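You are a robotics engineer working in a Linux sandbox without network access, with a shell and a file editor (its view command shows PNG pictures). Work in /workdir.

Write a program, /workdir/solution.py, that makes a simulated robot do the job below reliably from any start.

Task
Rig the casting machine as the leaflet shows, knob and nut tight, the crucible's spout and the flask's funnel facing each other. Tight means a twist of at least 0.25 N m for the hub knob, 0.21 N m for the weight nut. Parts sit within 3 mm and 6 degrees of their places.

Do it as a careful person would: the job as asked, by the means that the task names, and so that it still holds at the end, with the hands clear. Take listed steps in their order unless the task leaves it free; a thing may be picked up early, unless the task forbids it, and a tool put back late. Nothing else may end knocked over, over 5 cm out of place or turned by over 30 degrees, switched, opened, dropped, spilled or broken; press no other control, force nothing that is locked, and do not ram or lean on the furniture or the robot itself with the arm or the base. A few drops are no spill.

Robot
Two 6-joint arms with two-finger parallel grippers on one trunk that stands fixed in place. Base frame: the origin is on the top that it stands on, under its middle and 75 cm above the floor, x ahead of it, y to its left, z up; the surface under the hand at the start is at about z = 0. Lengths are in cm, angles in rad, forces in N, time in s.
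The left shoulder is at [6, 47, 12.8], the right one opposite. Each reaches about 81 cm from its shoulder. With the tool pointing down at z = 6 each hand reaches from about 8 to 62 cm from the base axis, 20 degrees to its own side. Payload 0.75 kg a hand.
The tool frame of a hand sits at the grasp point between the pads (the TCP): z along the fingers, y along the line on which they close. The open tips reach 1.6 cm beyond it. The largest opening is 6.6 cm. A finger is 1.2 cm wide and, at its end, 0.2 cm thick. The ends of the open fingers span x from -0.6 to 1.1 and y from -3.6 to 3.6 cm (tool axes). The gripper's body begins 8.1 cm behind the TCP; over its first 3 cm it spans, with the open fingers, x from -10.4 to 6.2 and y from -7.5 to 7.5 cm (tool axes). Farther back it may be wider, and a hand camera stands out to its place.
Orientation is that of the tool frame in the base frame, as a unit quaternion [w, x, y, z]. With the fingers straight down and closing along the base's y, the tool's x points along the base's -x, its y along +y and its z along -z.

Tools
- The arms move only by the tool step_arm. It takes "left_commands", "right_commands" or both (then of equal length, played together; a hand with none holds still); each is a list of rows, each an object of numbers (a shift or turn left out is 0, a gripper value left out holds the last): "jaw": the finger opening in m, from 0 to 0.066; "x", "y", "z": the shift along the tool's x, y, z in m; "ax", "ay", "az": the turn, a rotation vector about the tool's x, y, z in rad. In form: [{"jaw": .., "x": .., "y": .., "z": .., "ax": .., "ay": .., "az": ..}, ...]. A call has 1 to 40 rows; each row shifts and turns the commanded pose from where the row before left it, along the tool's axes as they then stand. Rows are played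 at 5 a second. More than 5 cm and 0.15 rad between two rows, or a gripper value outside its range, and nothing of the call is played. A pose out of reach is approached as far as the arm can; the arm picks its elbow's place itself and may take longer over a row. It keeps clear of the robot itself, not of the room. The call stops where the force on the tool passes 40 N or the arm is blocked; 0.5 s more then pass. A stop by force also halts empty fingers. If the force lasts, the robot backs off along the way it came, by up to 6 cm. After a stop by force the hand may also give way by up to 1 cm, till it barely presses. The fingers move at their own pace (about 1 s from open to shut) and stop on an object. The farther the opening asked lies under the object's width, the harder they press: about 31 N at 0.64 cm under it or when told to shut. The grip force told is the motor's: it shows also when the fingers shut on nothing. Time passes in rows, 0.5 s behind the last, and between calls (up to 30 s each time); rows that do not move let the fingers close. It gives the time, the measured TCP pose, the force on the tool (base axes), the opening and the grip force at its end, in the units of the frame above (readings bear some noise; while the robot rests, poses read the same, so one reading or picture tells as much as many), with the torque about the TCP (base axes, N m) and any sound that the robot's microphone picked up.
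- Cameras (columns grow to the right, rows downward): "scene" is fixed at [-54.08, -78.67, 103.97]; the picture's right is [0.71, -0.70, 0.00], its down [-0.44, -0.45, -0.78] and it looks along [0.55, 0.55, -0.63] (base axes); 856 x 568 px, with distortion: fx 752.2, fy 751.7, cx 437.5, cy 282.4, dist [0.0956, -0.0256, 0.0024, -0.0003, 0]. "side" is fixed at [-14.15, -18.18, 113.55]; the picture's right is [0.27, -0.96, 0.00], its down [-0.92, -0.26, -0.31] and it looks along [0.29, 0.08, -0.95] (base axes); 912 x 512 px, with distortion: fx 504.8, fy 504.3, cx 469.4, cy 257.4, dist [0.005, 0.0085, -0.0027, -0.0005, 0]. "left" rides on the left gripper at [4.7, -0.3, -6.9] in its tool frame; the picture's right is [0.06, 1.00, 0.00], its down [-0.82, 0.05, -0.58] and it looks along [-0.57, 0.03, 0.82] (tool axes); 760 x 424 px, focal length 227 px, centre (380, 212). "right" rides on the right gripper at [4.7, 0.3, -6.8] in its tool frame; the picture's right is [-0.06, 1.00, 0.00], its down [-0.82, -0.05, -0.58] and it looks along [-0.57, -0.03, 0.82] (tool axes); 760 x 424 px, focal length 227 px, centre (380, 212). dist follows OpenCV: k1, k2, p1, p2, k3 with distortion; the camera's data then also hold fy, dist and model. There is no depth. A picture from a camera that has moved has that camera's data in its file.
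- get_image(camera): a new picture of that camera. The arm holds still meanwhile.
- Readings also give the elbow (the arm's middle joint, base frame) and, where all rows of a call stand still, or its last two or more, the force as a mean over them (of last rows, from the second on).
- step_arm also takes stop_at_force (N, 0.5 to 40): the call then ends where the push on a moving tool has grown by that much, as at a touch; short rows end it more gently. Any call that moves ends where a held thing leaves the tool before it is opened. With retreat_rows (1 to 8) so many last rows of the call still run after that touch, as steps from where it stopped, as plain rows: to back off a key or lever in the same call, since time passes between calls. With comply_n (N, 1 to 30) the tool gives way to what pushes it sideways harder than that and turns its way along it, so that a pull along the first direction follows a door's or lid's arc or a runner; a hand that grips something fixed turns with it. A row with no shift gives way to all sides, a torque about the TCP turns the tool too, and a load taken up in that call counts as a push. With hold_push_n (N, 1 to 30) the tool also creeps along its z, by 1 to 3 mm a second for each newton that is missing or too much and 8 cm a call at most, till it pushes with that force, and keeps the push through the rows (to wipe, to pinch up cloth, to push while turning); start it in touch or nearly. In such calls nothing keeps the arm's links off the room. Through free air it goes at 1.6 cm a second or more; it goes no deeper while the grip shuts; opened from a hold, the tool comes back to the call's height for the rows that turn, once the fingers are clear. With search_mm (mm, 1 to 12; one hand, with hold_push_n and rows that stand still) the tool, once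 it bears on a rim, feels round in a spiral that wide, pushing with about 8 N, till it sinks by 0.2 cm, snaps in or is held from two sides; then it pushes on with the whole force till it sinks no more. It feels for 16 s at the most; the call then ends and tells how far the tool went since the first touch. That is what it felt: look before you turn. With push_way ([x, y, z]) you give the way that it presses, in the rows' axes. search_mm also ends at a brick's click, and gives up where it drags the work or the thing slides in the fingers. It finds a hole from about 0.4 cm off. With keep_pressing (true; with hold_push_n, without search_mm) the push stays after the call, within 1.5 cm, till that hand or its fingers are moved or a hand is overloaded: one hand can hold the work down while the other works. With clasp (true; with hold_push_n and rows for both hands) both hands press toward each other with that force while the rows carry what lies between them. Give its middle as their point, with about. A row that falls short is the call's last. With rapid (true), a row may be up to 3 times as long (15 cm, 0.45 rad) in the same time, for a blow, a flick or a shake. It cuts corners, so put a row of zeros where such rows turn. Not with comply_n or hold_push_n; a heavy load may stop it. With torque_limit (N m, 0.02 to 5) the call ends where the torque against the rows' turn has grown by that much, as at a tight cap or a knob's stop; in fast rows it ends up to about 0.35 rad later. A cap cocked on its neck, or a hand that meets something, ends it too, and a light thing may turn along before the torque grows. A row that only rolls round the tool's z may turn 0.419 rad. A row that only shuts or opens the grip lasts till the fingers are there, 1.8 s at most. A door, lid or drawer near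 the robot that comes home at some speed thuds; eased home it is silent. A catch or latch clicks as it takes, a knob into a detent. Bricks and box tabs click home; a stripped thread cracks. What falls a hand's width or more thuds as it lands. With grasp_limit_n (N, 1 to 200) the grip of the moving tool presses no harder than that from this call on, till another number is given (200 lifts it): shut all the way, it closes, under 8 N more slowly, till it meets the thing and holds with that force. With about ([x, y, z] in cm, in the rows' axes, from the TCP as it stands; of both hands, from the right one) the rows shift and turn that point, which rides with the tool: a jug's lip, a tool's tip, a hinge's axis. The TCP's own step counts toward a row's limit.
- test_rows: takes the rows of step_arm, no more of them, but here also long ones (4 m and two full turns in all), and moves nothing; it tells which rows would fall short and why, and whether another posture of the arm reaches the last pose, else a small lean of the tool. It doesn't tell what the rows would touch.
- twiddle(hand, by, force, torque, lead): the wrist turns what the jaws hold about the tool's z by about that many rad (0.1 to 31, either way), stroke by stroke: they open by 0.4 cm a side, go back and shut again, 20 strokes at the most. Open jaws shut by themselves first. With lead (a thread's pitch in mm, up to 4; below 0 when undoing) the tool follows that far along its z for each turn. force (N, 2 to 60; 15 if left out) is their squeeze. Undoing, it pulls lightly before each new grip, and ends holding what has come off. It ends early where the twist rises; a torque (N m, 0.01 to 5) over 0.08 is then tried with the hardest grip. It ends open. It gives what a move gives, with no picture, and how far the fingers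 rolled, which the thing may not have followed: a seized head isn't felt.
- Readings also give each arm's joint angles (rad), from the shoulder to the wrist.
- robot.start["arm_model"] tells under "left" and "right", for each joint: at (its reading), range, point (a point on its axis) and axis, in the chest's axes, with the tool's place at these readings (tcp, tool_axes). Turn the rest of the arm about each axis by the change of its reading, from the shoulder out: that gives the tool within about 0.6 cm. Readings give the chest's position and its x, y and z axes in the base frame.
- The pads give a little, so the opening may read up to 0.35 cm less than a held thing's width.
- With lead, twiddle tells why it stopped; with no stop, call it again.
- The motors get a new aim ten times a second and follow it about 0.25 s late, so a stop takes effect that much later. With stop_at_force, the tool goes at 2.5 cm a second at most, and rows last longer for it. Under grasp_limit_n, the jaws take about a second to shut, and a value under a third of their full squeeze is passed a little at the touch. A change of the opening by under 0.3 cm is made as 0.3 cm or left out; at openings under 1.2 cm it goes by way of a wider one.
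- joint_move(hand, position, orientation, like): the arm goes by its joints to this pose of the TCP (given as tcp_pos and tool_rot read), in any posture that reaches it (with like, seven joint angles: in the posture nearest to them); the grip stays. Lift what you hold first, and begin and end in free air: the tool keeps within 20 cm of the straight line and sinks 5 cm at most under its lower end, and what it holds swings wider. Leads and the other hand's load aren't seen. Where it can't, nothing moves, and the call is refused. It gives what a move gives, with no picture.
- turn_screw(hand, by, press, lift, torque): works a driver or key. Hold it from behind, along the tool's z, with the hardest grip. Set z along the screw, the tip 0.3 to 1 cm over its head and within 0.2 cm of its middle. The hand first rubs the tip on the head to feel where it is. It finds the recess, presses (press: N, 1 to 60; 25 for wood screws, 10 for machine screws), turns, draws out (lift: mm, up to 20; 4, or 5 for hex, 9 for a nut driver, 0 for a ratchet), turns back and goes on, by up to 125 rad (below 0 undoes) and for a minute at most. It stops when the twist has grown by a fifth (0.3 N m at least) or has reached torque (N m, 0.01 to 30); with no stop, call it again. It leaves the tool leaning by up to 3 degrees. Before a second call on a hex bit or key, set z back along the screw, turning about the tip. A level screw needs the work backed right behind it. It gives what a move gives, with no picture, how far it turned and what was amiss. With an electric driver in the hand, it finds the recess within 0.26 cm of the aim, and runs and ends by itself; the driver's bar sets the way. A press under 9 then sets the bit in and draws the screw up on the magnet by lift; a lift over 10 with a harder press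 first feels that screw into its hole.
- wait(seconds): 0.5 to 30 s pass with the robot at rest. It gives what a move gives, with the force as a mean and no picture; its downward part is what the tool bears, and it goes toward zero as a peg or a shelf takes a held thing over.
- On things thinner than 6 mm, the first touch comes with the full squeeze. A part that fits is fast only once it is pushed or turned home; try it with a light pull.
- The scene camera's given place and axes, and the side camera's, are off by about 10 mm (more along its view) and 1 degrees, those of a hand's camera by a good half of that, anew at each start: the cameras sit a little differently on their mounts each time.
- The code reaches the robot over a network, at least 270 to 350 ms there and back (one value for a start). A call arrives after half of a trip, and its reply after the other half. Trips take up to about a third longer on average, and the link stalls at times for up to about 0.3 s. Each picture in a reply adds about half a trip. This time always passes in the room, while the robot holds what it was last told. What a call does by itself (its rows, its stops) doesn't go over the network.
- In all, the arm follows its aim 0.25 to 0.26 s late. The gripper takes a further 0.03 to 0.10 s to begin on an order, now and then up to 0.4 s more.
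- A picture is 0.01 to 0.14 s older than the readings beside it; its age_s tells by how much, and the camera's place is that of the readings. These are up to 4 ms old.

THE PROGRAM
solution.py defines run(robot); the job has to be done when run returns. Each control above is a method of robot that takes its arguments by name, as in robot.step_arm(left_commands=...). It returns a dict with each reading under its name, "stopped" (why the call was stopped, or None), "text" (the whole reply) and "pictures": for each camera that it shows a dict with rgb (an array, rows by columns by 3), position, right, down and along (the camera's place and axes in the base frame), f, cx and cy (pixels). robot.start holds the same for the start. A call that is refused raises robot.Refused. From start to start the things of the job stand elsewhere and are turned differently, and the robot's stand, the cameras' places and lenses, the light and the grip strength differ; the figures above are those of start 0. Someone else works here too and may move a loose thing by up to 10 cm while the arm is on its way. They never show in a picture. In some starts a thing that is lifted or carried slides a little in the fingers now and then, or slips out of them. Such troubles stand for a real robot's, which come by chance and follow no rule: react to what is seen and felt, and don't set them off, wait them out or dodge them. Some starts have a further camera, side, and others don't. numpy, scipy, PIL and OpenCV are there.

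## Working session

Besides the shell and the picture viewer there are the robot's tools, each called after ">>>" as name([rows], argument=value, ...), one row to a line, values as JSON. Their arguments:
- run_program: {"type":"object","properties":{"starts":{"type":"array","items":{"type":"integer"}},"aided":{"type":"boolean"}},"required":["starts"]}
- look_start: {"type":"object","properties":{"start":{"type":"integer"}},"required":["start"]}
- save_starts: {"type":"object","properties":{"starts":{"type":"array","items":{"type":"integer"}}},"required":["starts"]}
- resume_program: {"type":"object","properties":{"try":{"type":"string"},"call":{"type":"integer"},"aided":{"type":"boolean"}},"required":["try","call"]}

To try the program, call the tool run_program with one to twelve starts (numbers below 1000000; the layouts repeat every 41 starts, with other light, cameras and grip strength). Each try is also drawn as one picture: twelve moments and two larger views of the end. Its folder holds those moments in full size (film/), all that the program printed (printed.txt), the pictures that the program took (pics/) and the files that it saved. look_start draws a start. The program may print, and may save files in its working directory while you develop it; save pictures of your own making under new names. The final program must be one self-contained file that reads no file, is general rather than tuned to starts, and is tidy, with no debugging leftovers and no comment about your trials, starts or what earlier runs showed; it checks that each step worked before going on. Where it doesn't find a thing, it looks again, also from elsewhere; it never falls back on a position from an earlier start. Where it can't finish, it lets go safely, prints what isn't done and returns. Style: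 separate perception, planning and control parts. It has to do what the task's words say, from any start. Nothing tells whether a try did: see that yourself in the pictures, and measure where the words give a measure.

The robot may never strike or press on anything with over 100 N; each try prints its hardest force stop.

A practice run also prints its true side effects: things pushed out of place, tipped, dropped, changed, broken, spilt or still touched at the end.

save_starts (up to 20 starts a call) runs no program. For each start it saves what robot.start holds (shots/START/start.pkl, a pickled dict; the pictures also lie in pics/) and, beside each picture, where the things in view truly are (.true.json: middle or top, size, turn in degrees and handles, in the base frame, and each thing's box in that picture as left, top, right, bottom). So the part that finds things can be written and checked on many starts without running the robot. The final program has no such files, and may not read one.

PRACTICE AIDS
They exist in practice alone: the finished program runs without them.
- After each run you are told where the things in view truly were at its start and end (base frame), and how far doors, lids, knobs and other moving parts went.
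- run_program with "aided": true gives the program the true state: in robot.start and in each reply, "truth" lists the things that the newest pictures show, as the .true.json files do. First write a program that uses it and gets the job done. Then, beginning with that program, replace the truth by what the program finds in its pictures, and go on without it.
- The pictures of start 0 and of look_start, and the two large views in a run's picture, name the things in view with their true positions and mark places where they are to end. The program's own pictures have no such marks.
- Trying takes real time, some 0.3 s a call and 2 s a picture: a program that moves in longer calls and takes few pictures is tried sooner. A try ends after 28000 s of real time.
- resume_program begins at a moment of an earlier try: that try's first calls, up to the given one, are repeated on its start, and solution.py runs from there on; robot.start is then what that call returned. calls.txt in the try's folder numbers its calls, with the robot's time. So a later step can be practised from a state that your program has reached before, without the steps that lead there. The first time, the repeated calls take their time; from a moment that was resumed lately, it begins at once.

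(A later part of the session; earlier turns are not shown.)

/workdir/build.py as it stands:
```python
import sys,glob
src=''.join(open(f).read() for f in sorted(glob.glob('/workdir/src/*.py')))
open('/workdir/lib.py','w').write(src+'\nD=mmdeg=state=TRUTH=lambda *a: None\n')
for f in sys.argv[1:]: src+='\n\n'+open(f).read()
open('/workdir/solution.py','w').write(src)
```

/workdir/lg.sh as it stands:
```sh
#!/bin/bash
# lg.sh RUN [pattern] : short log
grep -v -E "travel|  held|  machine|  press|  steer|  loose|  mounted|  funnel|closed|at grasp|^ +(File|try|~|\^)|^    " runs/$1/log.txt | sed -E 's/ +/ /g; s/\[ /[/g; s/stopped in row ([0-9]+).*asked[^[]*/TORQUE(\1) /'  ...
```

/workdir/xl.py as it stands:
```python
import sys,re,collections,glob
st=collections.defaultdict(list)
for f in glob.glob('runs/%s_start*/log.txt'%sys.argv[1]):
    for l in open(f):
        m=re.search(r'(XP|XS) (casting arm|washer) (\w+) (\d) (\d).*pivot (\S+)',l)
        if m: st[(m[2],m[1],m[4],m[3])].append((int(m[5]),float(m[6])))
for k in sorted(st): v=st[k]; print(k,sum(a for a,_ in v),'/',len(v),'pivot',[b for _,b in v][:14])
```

>>> run_program(starts=[4,11,10,3], aided=true)

```text
start 4: the program ran to its end; ended at 1553 s after 768 calls; force stops 0; side effects: caster washer is still touched; picture: runs/029_start4/film.png
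truly, at the start (base frame, cm): casting arm middle [17.6, -4.1, 4.9], turned -73.0 degrees; thick washer middle [41.4, 5.0, 0.4], turned -89.0 degrees; counterweight middle [40.1, 12.7, 0.7], turned 25.0 degrees; counterweight middle [8.7, 31.9, 0.7], turned -91.0 degrees; counterweight middle [36.4, 44.6, 0.7], turned -136.0 degrees; stop rod middle [40.5, 32.0, 6.0], turned -90.0 degrees; flask cradle middle [30.8, -41.9, 1.4], turned 81.0 degrees; plaster flask middle [40.1, -11.2, 2.5], turned 0.0 degrees; crucible carriage middle [19.4, -28.3, 0.9], turned 94.0 degrees; crucible middle [38.0, -21.6, 1.9], turned 32.0 degrees; hub knob middle [36.3, 26.4, 2.1], turned -171.0 degrees; weight nut middle [19.6, 29.9, 1.8], turned 177.0 degrees; arm rest middle [16.6, 4.4, 0.6], turned -77.0 degrees; flask chock middle [29.5, -23.0, 1.2], turned -90.0 degrees; casting machine leaflet middle [56.1, -4.0, 13.3], turned -91.0 degrees; stepped stick middle [32.0, -51.5, 8.0], turned -90.0 degrees
truly, at the end (base frame, cm): casting arm middle [32.5, -0.5, 10.0], turned -90.0 degrees; thick washer middle [32.7, 1.4, 10.0], turned -23.0 degrees; counterweight middle [40.1, 12.7, 0.7], turned 25.0 degrees; counterweight middle [8.7, 31.9, 0.7], turned -91.0 degrees; counterweight middle [36.4, 44.6, 0.7], turned -136.0 degrees; stop rod middle [40.5, 32.0, 6.0], turned -90.0 degrees; flask cradle middle [30.8, -41.9, 1.4], turned 81.0 degrees; plaster flask middle [40.1, -11.2, 2.5], turned 0.0 degrees; crucible carriage middle [19.4, -28.3, 0.9], turned 94.0 degrees; crucible middle [38.0, -21.6, 1.9], turned 32.0 degrees; hub knob middle [36.3, 26.4, 2.1], turned -171.0 degrees; weight nut middle [19.6, 29.9, 1.8], turned 177.0 degrees; arm rest middle [16.6, 4.4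, 0.6], turned -77.0 degrees; casting machine leaflet middle [56.1, -4.0, 13.3], turned -91.0 degrees; flask chock middle [29.5, -23.0, 1.2], turned -90.0 degrees; stepped stick middle [32.0, -51.5, 8.0], turned -90.0 degrees
Trouble: the right arm does not reach that far
calls 768 cpu 43 MB 258

start 11: the program ran to its end; ended at 756 s after 253 calls; force stops 0; side effects: none; picture: runs/029_start11/film.png
truly, at the start (base frame, cm): casting arm middle [43.2, -20.0, 4.1], turned -85.0 degrees; thick washer middle [14.4, 7.6, 0.4], turned 70.0 degrees; counterweight middle [32.9, 16.5, 0.7], turned 18.0 degrees; counterweight middle [45.4, 10.7, 0.7], turned 113.0 degrees; counterweight middle [46.2, 19.3, 0.7], turned 136.0 degrees; stop rod middle [52.6, 36.0, 6.0], turned -86.0 degrees; flask cradle middle [26.0, -41.8, 1.4], turned 146.0 degrees; plaster flask middle [27.7, 1.5, 2.5], turned -75.0 degrees; crucible carriage middle [11.8, -15.0, 0.9], turned -150.0 degrees; crucible middle [32.8, -12.9, 1.9], turned -121.0 degrees; hub knob middle [14.9, 15.9, 1.1], turned -80.0 degrees; weight nut middle [37.8, 39.2, 1.0], turned 24.0 degrees; arm rest middle [23.0, 1.5, 0.6], turned -90.0 degrees; stepped stick middle [37.0, -51.5, 8.0], turned -90.0 degrees; flask chock middle [34.5, -23.0, 1.2], turned -90.0 degrees; end knob middle [29.5, -51.5, 2.0], turned -90.0 degrees
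truly, at the end (base frame, cm): casting arm middle [35.6, -1.5, 11.3], turned -98.0 degrees; thick washer middle [14.4, 7.6, 0.4], turned 70.0 degrees; counterweight middle [32.9, 16.5, 0.7], turned 18.0 degrees; counterweight middle [45.4, 10.7, 0.7], turned 113.0 degrees; counterweight middle [46.2, 19.3, 0.7], turned 136.0 degrees; stop rod middle [52.6, 36.0, 6.0], turned -86.0 degrees; flask cradle middle [26.0, -41.8, 1.4], turned 146.0 degrees; plaster flask middle [27.7, 1.5, 2.5], turned -75.0 degrees; crucible carriage middle [11.8, -15.0, 0.9], turned -150.0 degrees; crucible middle [27.2, -14.9, 1.9], turned -125.0 degrees; hub knob middle [14.9, 15.9, 1.1], turned -80.0 degrees; weight nut middle [37.8, 39.2, 1.0], turned 24.0 degrees; stepped stick middle [37.0, -51.5, 8.0], turned -90.0 degrees; end knob middle [29.5, -51.5, 2.0], turned -90.0 degrees; stick board middle [33.5, -51.5, 1.0], turned -90.0 degrees; weight board middle [42.8, 31.8, 1.5], turned -86.0 degrees
Trouble: the right arm does not reach that far
Trouble: the right arm was held up (stopped in row 7 (right hand): the held thing left the tool; the commanded pose is now the measured one)
Trouble: the casting arm cannot be reached
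Trouble: the casting arm cannot be reached
Trouble: the casting arm cannot be reached
Trouble: the casting arm cannot be reached
Trouble: the casting arm cannot be reached
Trouble: the casting arm cannot be reached
Trouble: the casting arm cannot be reached
Trouble: the casting arm cannot be reached
Trouble: the casting arm cannot be reached
Not mounted: casting arm, washer, hub knob, weight, weight, weight, weight nut, carriage, cradle, flask, crucible, stop rod
calls 253 cpu 133 MB 520

start 10: the program ran to its end; ended at 1336 s after 662 calls; force stops 0; side effects: caster arm is still touched; picture: runs/029_start10/film.png
truly, at the start (base frame, cm): casting arm middle [27.2, 20.9, 3.7], turned 180.0 degrees; thick washer middle [52.8, 42.0, 0.4], turned -8.0 degrees; counterweight middle [29.0, -4.0, 0.7], turned -134.0 degrees; counterweight middle [52.9, 33.8, 0.7], turned -142.0 degrees; counterweight middle [14.5, 32.6, 0.7], turned -41.0 degrees; stop rod middle [45.5, 37.0, 6.0], turned -90.0 degrees; flask cradle middle [27.1, -33.5, 1.4], turned -174.0 degrees; plaster flask middle [27.0, 7.4, 2.5], turned 59.0 degrees; crucible carriage middle [42.3, -29.6, 0.9], turned -160.0 degrees; crucible middle [46.2, -17.9, 1.9], turned 3.0 degrees; hub knob middle [21.7, 27.2, 1.2], turned -93.0 degrees; weight nut middle [32.5, 45.3, 0.8], turned 143.0 degrees; flask chock middle [34.5, -18.0, 1.2], turned -90.0 degrees; arm rest middle [22.9, 6.5, 0.6], turned -90.0 degrees; weight board middle [35.5, 33.5, 1.5], turned -90.0 degrees; casting machine leaflet middle [62.0, 4.2, 13.3], turned -89.0 degrees
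truly, at the end (base frame, cm): casting arm middle [36.2, -1.8, 13.0], turned -91.0 degrees; thick washer middle [52.8, 42.0, 0.4], turned -8.0 degrees; counterweight middle [29.0, -4.0, 0.7], turned -134.0 degrees; counterweight middle [52.9, 33.8, 0.7], turned -142.0 degrees; counterweight middle [13.9, 32.1, 0.7], turned -39.0 degrees; stop rod middle [38.6, 36.6, 6.0], turned -64.0 degrees; flask cradle middle [27.1, -33.5, 1.4], turned -174.0 degrees; plaster flask middle [27.1, 7.2, 2.5], turned 60.0 degrees; crucible carriage middle [42.3, -29.6, 0.9], turned -160.0 degrees; crucible middle [46.2, -17.9, 1.9], turned 3.0 degrees; hub knob middle [17.0, 23.2, 1.1], turned -97.0 degrees; weight nut middle [27.8, 50.8, 0.8], turned 155.0 degrees; arm rest middle [22.9, 6.5, 0.6], turned -90.0 degrees; flask chock middle [34.5, -18.0, 1.2], turned -90.0 degrees; casting machine leaflet middle [62.0, 4.2, 13.3], turned -89.0 degrees; stepped stick middle [37.0, -46.5, 8.0], turned -90.0 degrees
Trouble: the casting arm does not go onto its place
Trouble: the casting arm does not go onto its place
calls 662 cpu 37 MB 259

start 3: the program ran to its end; ended at 761 s after 382 calls; force stops 0; side effects: caster arm is still touched; caster washer is still touched; picture: runs/029_start3/film.png
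truly, at the start (base frame, cm): casting arm middle [23.5, -11.2, 4.3], turned 96.0 degrees; thick washer middle [45.3, 8.2, 0.4], turned 155.0 degrees; counterweight middle [15.9, 29.1, 0.7], turned 102.0 degrees; counterweight middle [53.7, 21.5, 0.7], turned 81.0 degrees; counterweight middle [33.2, 11.0, 0.7], turned -56.0 degrees; stop rod middle [46.5, 26.7, 6.0], turned -93.0 degrees; flask cradle middle [35.2, -40.4, 1.4], turned -20.0 degrees; plaster flask middle [44.1, -23.3, 2.5], turned -73.0 degrees; crucible carriage middle [13.0, -31.6, 0.9], turned -89.0 degrees; crucible middle [43.4, -10.5, 1.9], turned -180.0 degrees; hub knob middle [44.6, 36.7, 1.1], turned 81.0 degrees; weight nut middle [23.6, 12.3, 0.8], turned 36.0 degrees; flask chock middle [34.5, -28.0, 1.2], turned -90.0 degrees; arm rest middle [26.8, -5.6, 0.6], turned -69.0 degrees; weight board middle [36.3, 23.7, 1.5], turned -93.0 degrees; casting machine leaflet middle [61.9, -5.0, 13.3], turned -91.0 degrees
truly, at the end (base frame, cm): casting arm middle [37.5, -5.3, 9.9], turned -90.0 degrees; thick washer middle [37.5, -3.6, 8.0], turned 158.0 degrees; counterweight middle [15.9, 29.1, 0.7], turned 102.0 degrees; counterweight middle [53.7, 21.5, 0.7], turned 81.0 degrees; counterweight middle [33.2, 11.0, 0.7], turned -56.0 degrees; stop rod middle [46.5, 26.7, 6.0], turned -93.0 degrees; flask cradle middle [35.2, -40.4, 1.4], turned -20.0 degrees; plaster flask middle [44.1, -23.3, 2.5], turned -73.0 degrees; crucible carriage middle [13.0, -31.6, 0.9], turned -89.0 degrees; crucible middle [43.4, -10.5, 1.9], turned -180.0 degrees; hub knob middle [44.6, 36.7, 1.1], turned 81.0 degrees; weight nut middle [23.6, 12.3, 0.8], turned 36.0 degrees; arm rest middle [26.8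, -5.6, 0.6], turned -69.0 degrees; casting machine leaflet middle [61.9, -5.0, 13.3], turned -91.0 degrees; flask chock middle [34.5, -28.0, 1.2], turned -90.0 degrees; weight board middle [36.3, 23.7, 1.5], turned -93.0 degrees
calls 382 cpu 32 MB 273
```

```bash
cd /workdir; python3 xl.py 029; for s in 4 11 3 10; do grep -E "XS |X |TROUBLE" runs/029_start$s/log.txt | sed -E 's/ +/ /g; s/\[ /[/g; s/ casting arm//; s/gap [^F]*//; s/Tz.*//' | cut -c1-100 | head -18; echo; done
```

```text
('casting arm', 'XP', '0', 'left') 0 / 16 pivot [-0.0, 0.0, 0.0, -0.0, 0.0, -0.0, -0.0, -0.0, -0.0, -0.0, -0.0, 0.0, -0.0, -0.0]
('casting arm', 'XP', '0', 'right') 6 / 44 pivot [-0.3, -0.0, -2.3, -0.8, -0.5, -1.9, -0.1, -1.0, 0.0, -0.8, -0.1, 0.0, 0.0, -0.0]
('casting arm', 'XS', '0', 'right') 12 / 13 pivot [-0.4, -0.4, -0.5, 0.1, 0.1, -0.0, -0.1, -0.1, -0.2, -0.5, 0.1, 1.4, 0.6]
('casting arm', 'XS', '1', 'right') 11 / 12 pivot [-0.7, -0.1, -0.5, 0.0, 0.3, 0.3, -0.0, -0.2, -0.0, -0.1, 0.0, 2.8]
('washer', 'XP', '0', 'left') 16 / 24 pivot [0.2, 0.1, -0.0, -0.2, -0.1, 0.1, -0.1, -0.1, -0.1, 0.1, 0.0, 0.0, -0.0, -0.1]
('washer', 'XS', '0', 'left') 3 / 5 pivot [0.3, -0.1, 0.1, 0.2, -0.1]
('washer', 'XS', '1', 'left') 3 / 5 pivot [-0.1, -0.0, -0.0, 0.0, 0.0]
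[114] XS right 0 1 k 2 h 9.4 [0.4 0.4 -0.1 -0.1 0.1 0. ] pivot -0.4
[127] XS right 1 1 k 2 h 8.7 [0.4 0.4 -0.2 0.3 0.1 0.2] pivot -0.7
[140] XS right 0 1 k 2 h 9.9 [0.3 0.3 0.1 -0.4 0.4 0.6] pivot -0.4
[159] XS right 1 1 k 2 h 12.2 [0.2 0.3 0.5 -0.9 1. 0.9] pivot -0.1
[171] XS right 0 1 k 2 h 10.8 [0.2 0.3 1.4 -0.4 0.5 0.7] pivot -0.5
[190] XS right 1 1 k 2 h 8.5 [0.3 0.4 -0. -0.5 0.5 1. ] pivot -0.5
[200] TROUBLE the right arm does not reach that far ['F [-0.1 -0.2 -1.1] 
[273] XS right 1 1 k 8 h 15.0 [0.1 0.2 12.1 0.3 0.3 0.5] pivot 0.0
[298] XS right 0 1 k 8 h 11.7 [0.1 0.1 6.3 0.1 0.1 0.7] pivot 0.1
[352] XS right 1 1 k 9 h 13.5 [0.1 0.1 13.2 0.2 0.1 0.5] pivot 0.3
[371] XS right 0 0 k 9 h 16.1 [-0. 0.5 15.9 -0. 0.3 0.8] pivot 0.1
[384] XS right 1 0 k 9 h 16.2 [0.1 0.6 15.9 -0. 0.1 0.6] pivot 0.3
[392] X out
[430] XS right 0 1 k 2 h 12.5 [0.2 -0.2 3.6 0.2 0.3 0.5] pivot -0.0
[444] XS right 1 1 k 2 h 12.5 [0.3 -0.1 7.2 0.2 0. 0.5] pivot -0.0
[452] X out
[577] XS washer left 0 1 k 9 h 4.3 [0.2 -0.4 1. 0.5 0. 0.1] pivot 0.3
[608] XS washer left 1 1 k 9 h 5.3 [-0.7 0.4 2.4 0.1 -0.1 0.3] pivot -0.1

[95] XS right 0 1 k 2 h 11.8 [0.1 0.1 5.8 0.3 -0.2 0.4] pivot 0.1
[108] XS right 1 1 k 2 h 10.0 [-0.1 0.1 4.5 0.3 -0.1 0.1] pivot 0.0
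[129] XS right 0 1 k 4 h 16.2 [-0.1 0.1 5.1 0.9 0.1 -0.2] pivot 1.4
[142] XS right 1 1 k 2 h 11.6 [0.2 0.2 7.2 2.6 -0.1 -0. ] pivot 2.8
[155] XS right 0 1 k 2 h 10.9 [-0. 0.3 0.2 0.4 0.2 -0.1] pivot 0.6
[162] X the right arm does not reach that far
[166] TROUBLE the right arm does not reach that far ['F [0.1 -0.3 -1. ] 
[169] TROUBLE the right arm was held up (stopped in row 7 (right hand): the held thing left the tool
[250] TROUBLE the cannot be reached ['F [-1.3 -0.1 -1.4] 
[251] TROUBLE the cannot be reached ['F [-1.3 -0.1 -1.4] 
[252] TROUBLE the cannot be reached ['F [-1.3 -0.1 -1.4] 
[252] TROUBLE the cannot be reached ['F [-1.3 -0.1 -1.4] 
[252] TROUBLE the cannot be reached ['F [-1.3 -0.1 -1.4] 
[252] TROUBLE the cannot be reached ['F [-1.3 -0.1 -1.4] 
[252] TROUBLE the cannot be reached ['F [-1.3 -0.1 -1.4] 
[252] TROUBLE the cannot be reached ['F [-1.3 -0.1 -1.4] 
[252] TROUBLE the cannot be reached ['F [-1.3 -0.1 -1.4] 

[84] XS right 0 1 k 2 h 11.8 [0.4 0.2 4.6 0.2 -0.3 0.7] pivot -0.1
[97] XS right 1 1 k 2 h 11.5 [0. -0.1 3.9 -0. -0.2 0.6] pivot -0.2
[125] XS right 0 1 k 2 h 12.1 [0.4 0.3 2.3 0.2 0.1 0.6] pivot -0.1
[138] XS right 1 1 k 2 h 9.9 [0.4 0.5 2.5 0.3 0. 0.5] pivot -0.0
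[152] XS right 0 1 k 2 h 10.7 [0.3 0.5 -0.2 0.1 0.2 0.3] pivot -0.2
[181] XS right 1 1 k 2 h 8.3 [-0.3 0.2 -0. 0.4 -0.1 0.1] pivot -0.1
[194] XS right 0 1 k 2 h 7.1 [-0.2 -0.1 0. 0.7 -0.3 0.3] pivot -0.5
[270] XS washer left 1 1 k 6 h 1.2 [0.2 -0.5 -0.1 -0.2 0. -0.4] pivot 0.0
[382] XS washer left 0 1 k 6 h 0.6 [0.4 -0.7 0.3 -0.9 0.1 -0.4] pivot -0.1

[233] TROUBLE the does not go onto its place ['F [0.4 -0.3 -6.2] 
[419] TROUBLE the does not go onto its place ['F [0.6 -0.5 -6. ] 
```

```bash
cd /workdir && awk -F'[][]' '$2>=36 && $2<=82' runs/029_start10/log.txt | sed -E 's/ +/ /g; s/\[ /[/g; s/gap [^F]*//; s/Tz.*//' | cut -c1-130 | head -70; ./lg.sh 029_start10 150 | grep -E "=====|TROUBLE|lost|search"
```

```text
[36] missing []
[36] ===== casting arm : casting arm cost 1.2 (0, 0, 12) 0.0 None [29.23 21. -0. ] tilt 0.00
[36] travel 16 risk 0.00 [28. -45. 30.]
[37] travel 13 risk 0.00 [26.59 20.97 9.3 ]
[39] loose casting arm sup 0.55 cov 0.89 n 341 [-6.4 6.9 -0.5 -0. 0.7 -0.2]
[41] loose casting arm sup 0.57 cov 0.89 n 347 [0.2 -0.4 0.4 0.7 -0.4 -0.1]
[42] at grasp [-0.1 1.4 0.1 -0. 0.2 0.3] F [0.2 -0. 1. ] 
[43] closed F [0. 0.4 4.4] 
[45] held sup 0.37 n 314 [1. -0.6 -0.9 2.1 -0.6 0.9] moved 0.58 n 316 [-1. 0.5 -4. -1.9 -7.9 -0.6]
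[45] travel 20 risk 0.00 [37.71 4.04 14.37]
[47] held sup 0.08 n 315 [0.2 0. -0.1 0.1 -0.1 -0.2] moved 0.68 n 232 [-3. -0.1 -15.4 -0.1 -24.5 0.2]
[47] machine 0.65 [(180, 0.51)] [-0.4 0.1 -1.2 -0.1 -0.1 0. ] 
[49] held sup 0.66 n 233 [-0.1 0. 0.1 -0. 0.2 -0. ] moved 0.66 n 233 [-0.1 0. 0.2 -0.1 0.2 -0. ]
[49] machine 0.63 [(108, 0.57)] [-0.4 -0.1 0.5 -0. 0.3 0. ] 
[49] hover [-0.7 -0.1 -5.2 -0.2 0.7 0.4] F [-0. -0. -3.6] 
[51] held sup 0.66 n 233 [-0. 0. 0. -0. 0. 0.] moved 0.66 n 233 [-0. 0. 0. -0. 0. -0.]
[51] machine 0.66 [(114, 0.63)] [0.1 -0. 0.3 -0. 0.1 0.1] 
[51] hover [1.1 -0.1 0.2 0.1 -0.4 -0.2] F [-0.1 -0.1 -3.8] 
[51] steer [1.1 -0.1 -9.8] F [-0.1 -0.1 -3.8] 
[52] steer [1.3 -0.4 -9.1] F [-0.1 0.2 -3.8] 
[53] steer [1.5 -0.3 -8.1] F [-0.9 1.1 -4.4] 
[54] steer [-0.6 -0.1 -7.4] F [-0.3 0.6 -4.1] 
[55] steer [0.7 -1. -6.5] F [-0.2 0.8 -4.1] 
[56] steer [0.1 -0.5 -6.5] F [0.1 0.2 -4. ] 
[57] steer [0.2 -0.5 -6.4] F [0. 0.2 -4. ] 
[58] steer [0.7 0.1 -6.4] F [-0.8 0.8 -4.2] 
[59] steer [-0.3 0.7 -6.3] F [-0.2 0. -4. ] 
[60] steer [-0.2 0.6 -6.1] F [-0.3 0.6 -4. ] 
[61] steer [-0.2 0.7 -5.8] F [0.4 -0.6 -3.7] 
[62] steer [0.1 0.3 -5.2] F [1.3 -0.7 -4. ] 
[63] steer [0.8 -0.5 -4.6] F [0. -0. -4.2] 
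[64] steer [0.5 -0.4 -4.5] F [0.7 -0.7 -4.2] 
[65] steer [0.6 -0.4 -4.3] F [-0. 0.3 -4.2] 
[66] steer [0.6 -0.4 -4.2] F [-1.2 1.3 -5.2] 
[67] steer [0.5 -0.3 -4.1] F [-1. 1. -4.2] 
[68] steer [0.5 -0.3 -4.1] F [-1.3 1.1 -4.2] 
[69] steer [-0. -0. -3.9] F [-0.7 1. -3.5] 
[70] steer [-0.6 0.4 -4.2] F [-1. 1.1 -2.4] 
[71] steer [-0.6 0.4 -4.2] F [-0.9 1.4 -1. ] 
[71] touched [0.6 -0.4 0.2 -0. 0.1 0.4] F [-0.9 1.4 -1. ] 
[72] steer [0. 0. -3.9] F [-0.1 0.1 -1.1] 
[73] steer [0. 0. -3.9] F [-1. 1.1 -0.1] 
[74] steer [0. 0. -3.9] F [-1.3 1.2 0.8] 
[75] held sup 0.66 n 233 [-0. 0. -0. 0. -0.1 -0. ] moved 0.66 n 233 [-0. 0. 0. 0. -0.1 0. ]
[75] machine 0.69 [(116, 0.67)] [-0.1 -0. -0.3 -0. -0. -0. ] 
[75] entered [0. -1.9 0.2 -0.2 0.2 0.5] F [-1.3 1.2 0.8] 
[77] held sup 0.65 n 233 [-0. -0. 0. 0. 0. 0.] moved 0.65 n 233 [-0. -0. 0. -0. 0. -0.]
[77] machine 0.68 [(108, 0.64)] [-0.3 -0.1 -0.1 0. 0.1 0.1] 
[79] held sup 0.66 n 233 [0. 0. 0. 0. 0. 0.] moved 0.66 n 233 [0. -0. 0. 0.1 0. 0. ]
[79] machine 0.66 [(101, 0.63)] [0.2 0. 0.4 0. 0.1 0.1] 
[79] hover [-0.4 -0.4 -8.9 0.7 0.7 0.2] F [0.1 0.4 -3.7] 
[81] held sup 0.65 n 233 [-0. 0. -0. -0. -0. -0.] moved 0.66 n 233 [-0. 0. -0. -0. -0. -0.]
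[81] machine 0.67 [(123, 0.62)] [0.3 -0.1 0.1 0. -0.1 -0. ] 
[81] hover [-0.7 -0.8 -1.1 -0.4 -0.3 0. ] F [-0.4 0.4 -3.9] 
[81] steer [-0.7 -0.8 -11.1] F [-0.4 0.4 -3.9] 
[82] steer [-0.2 -1.2 -10.5] F [-1.1 0.6 -3.9] 
[36] ===== casting arm : casting arm cost 1.2 (0, 0, 12) 0.0 None [29.23 21. -0. ] tilt 0.00
[233] TROUBLE the casting arm does not go onto its place ['gap 3.58/22 F [0.4 -0.3 -6.2] Tz 0.01 j5 2.13', 'gap 6.60/0 F [-0. 0. -0.8] Tz -0.01 j5 0.1
[245] ===== casting arm : casting arm cost 1.7 (0, 0, 0) 0.0 None [50.1 49.51 -0.03] tilt 0.00
[419] TROUBLE the casting arm does not go onto its place ['gap 3.58/21 F [0.6 -0.5 -6. ] Tz -0.04 j5 -0.87', 'gap 6.60/0 F [-0. 0. -0.8] Tz -0.01 j5 0
[430] ===== casting arm : casting arm cost 2.6 (0, 0, 12) 0.0 None [50.05 49.6 0.48] tilt 0.01
```

View /workdir/runs/029_start10/film.png

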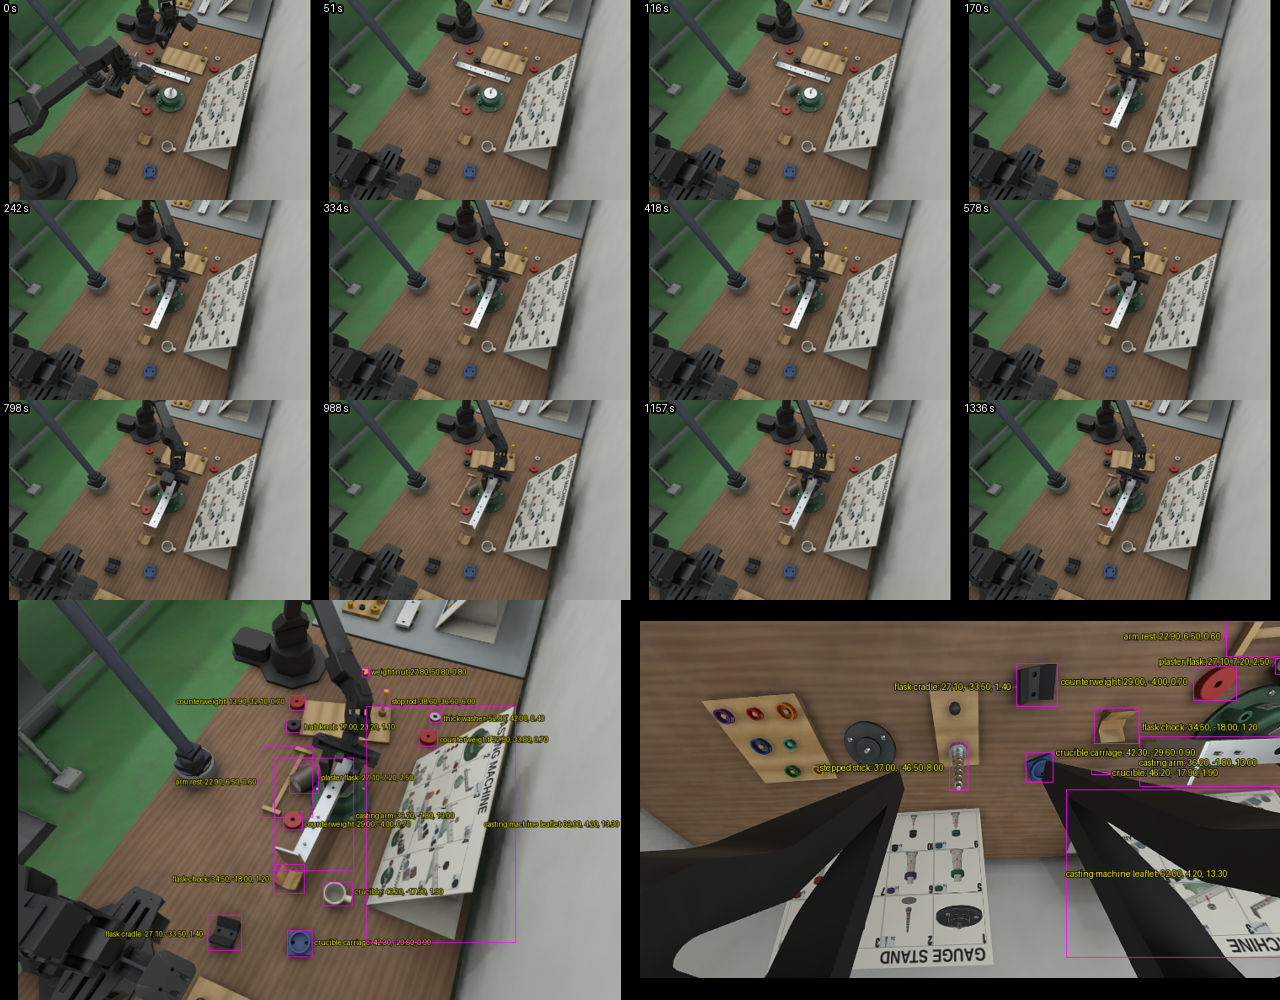

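```bash
cd /workdir && wc -l src/*.py x_dev.py build.py
```

```text
   106 src/a_head.py
   143 src/b1_shape.py
    96 src/b2_kinematics.py
   201 src/c_models.py
   371 src/d_view.py
    36 src/e_scene.py
   274 src/f_find.py
    87 src/g_track.py
   384 src/l_plan.py
   146 src/p_arm.py
   262 src/q_hand.py
   208 src/r_job.py
    58 x_dev.py
     5 build.py
  2377 total
```

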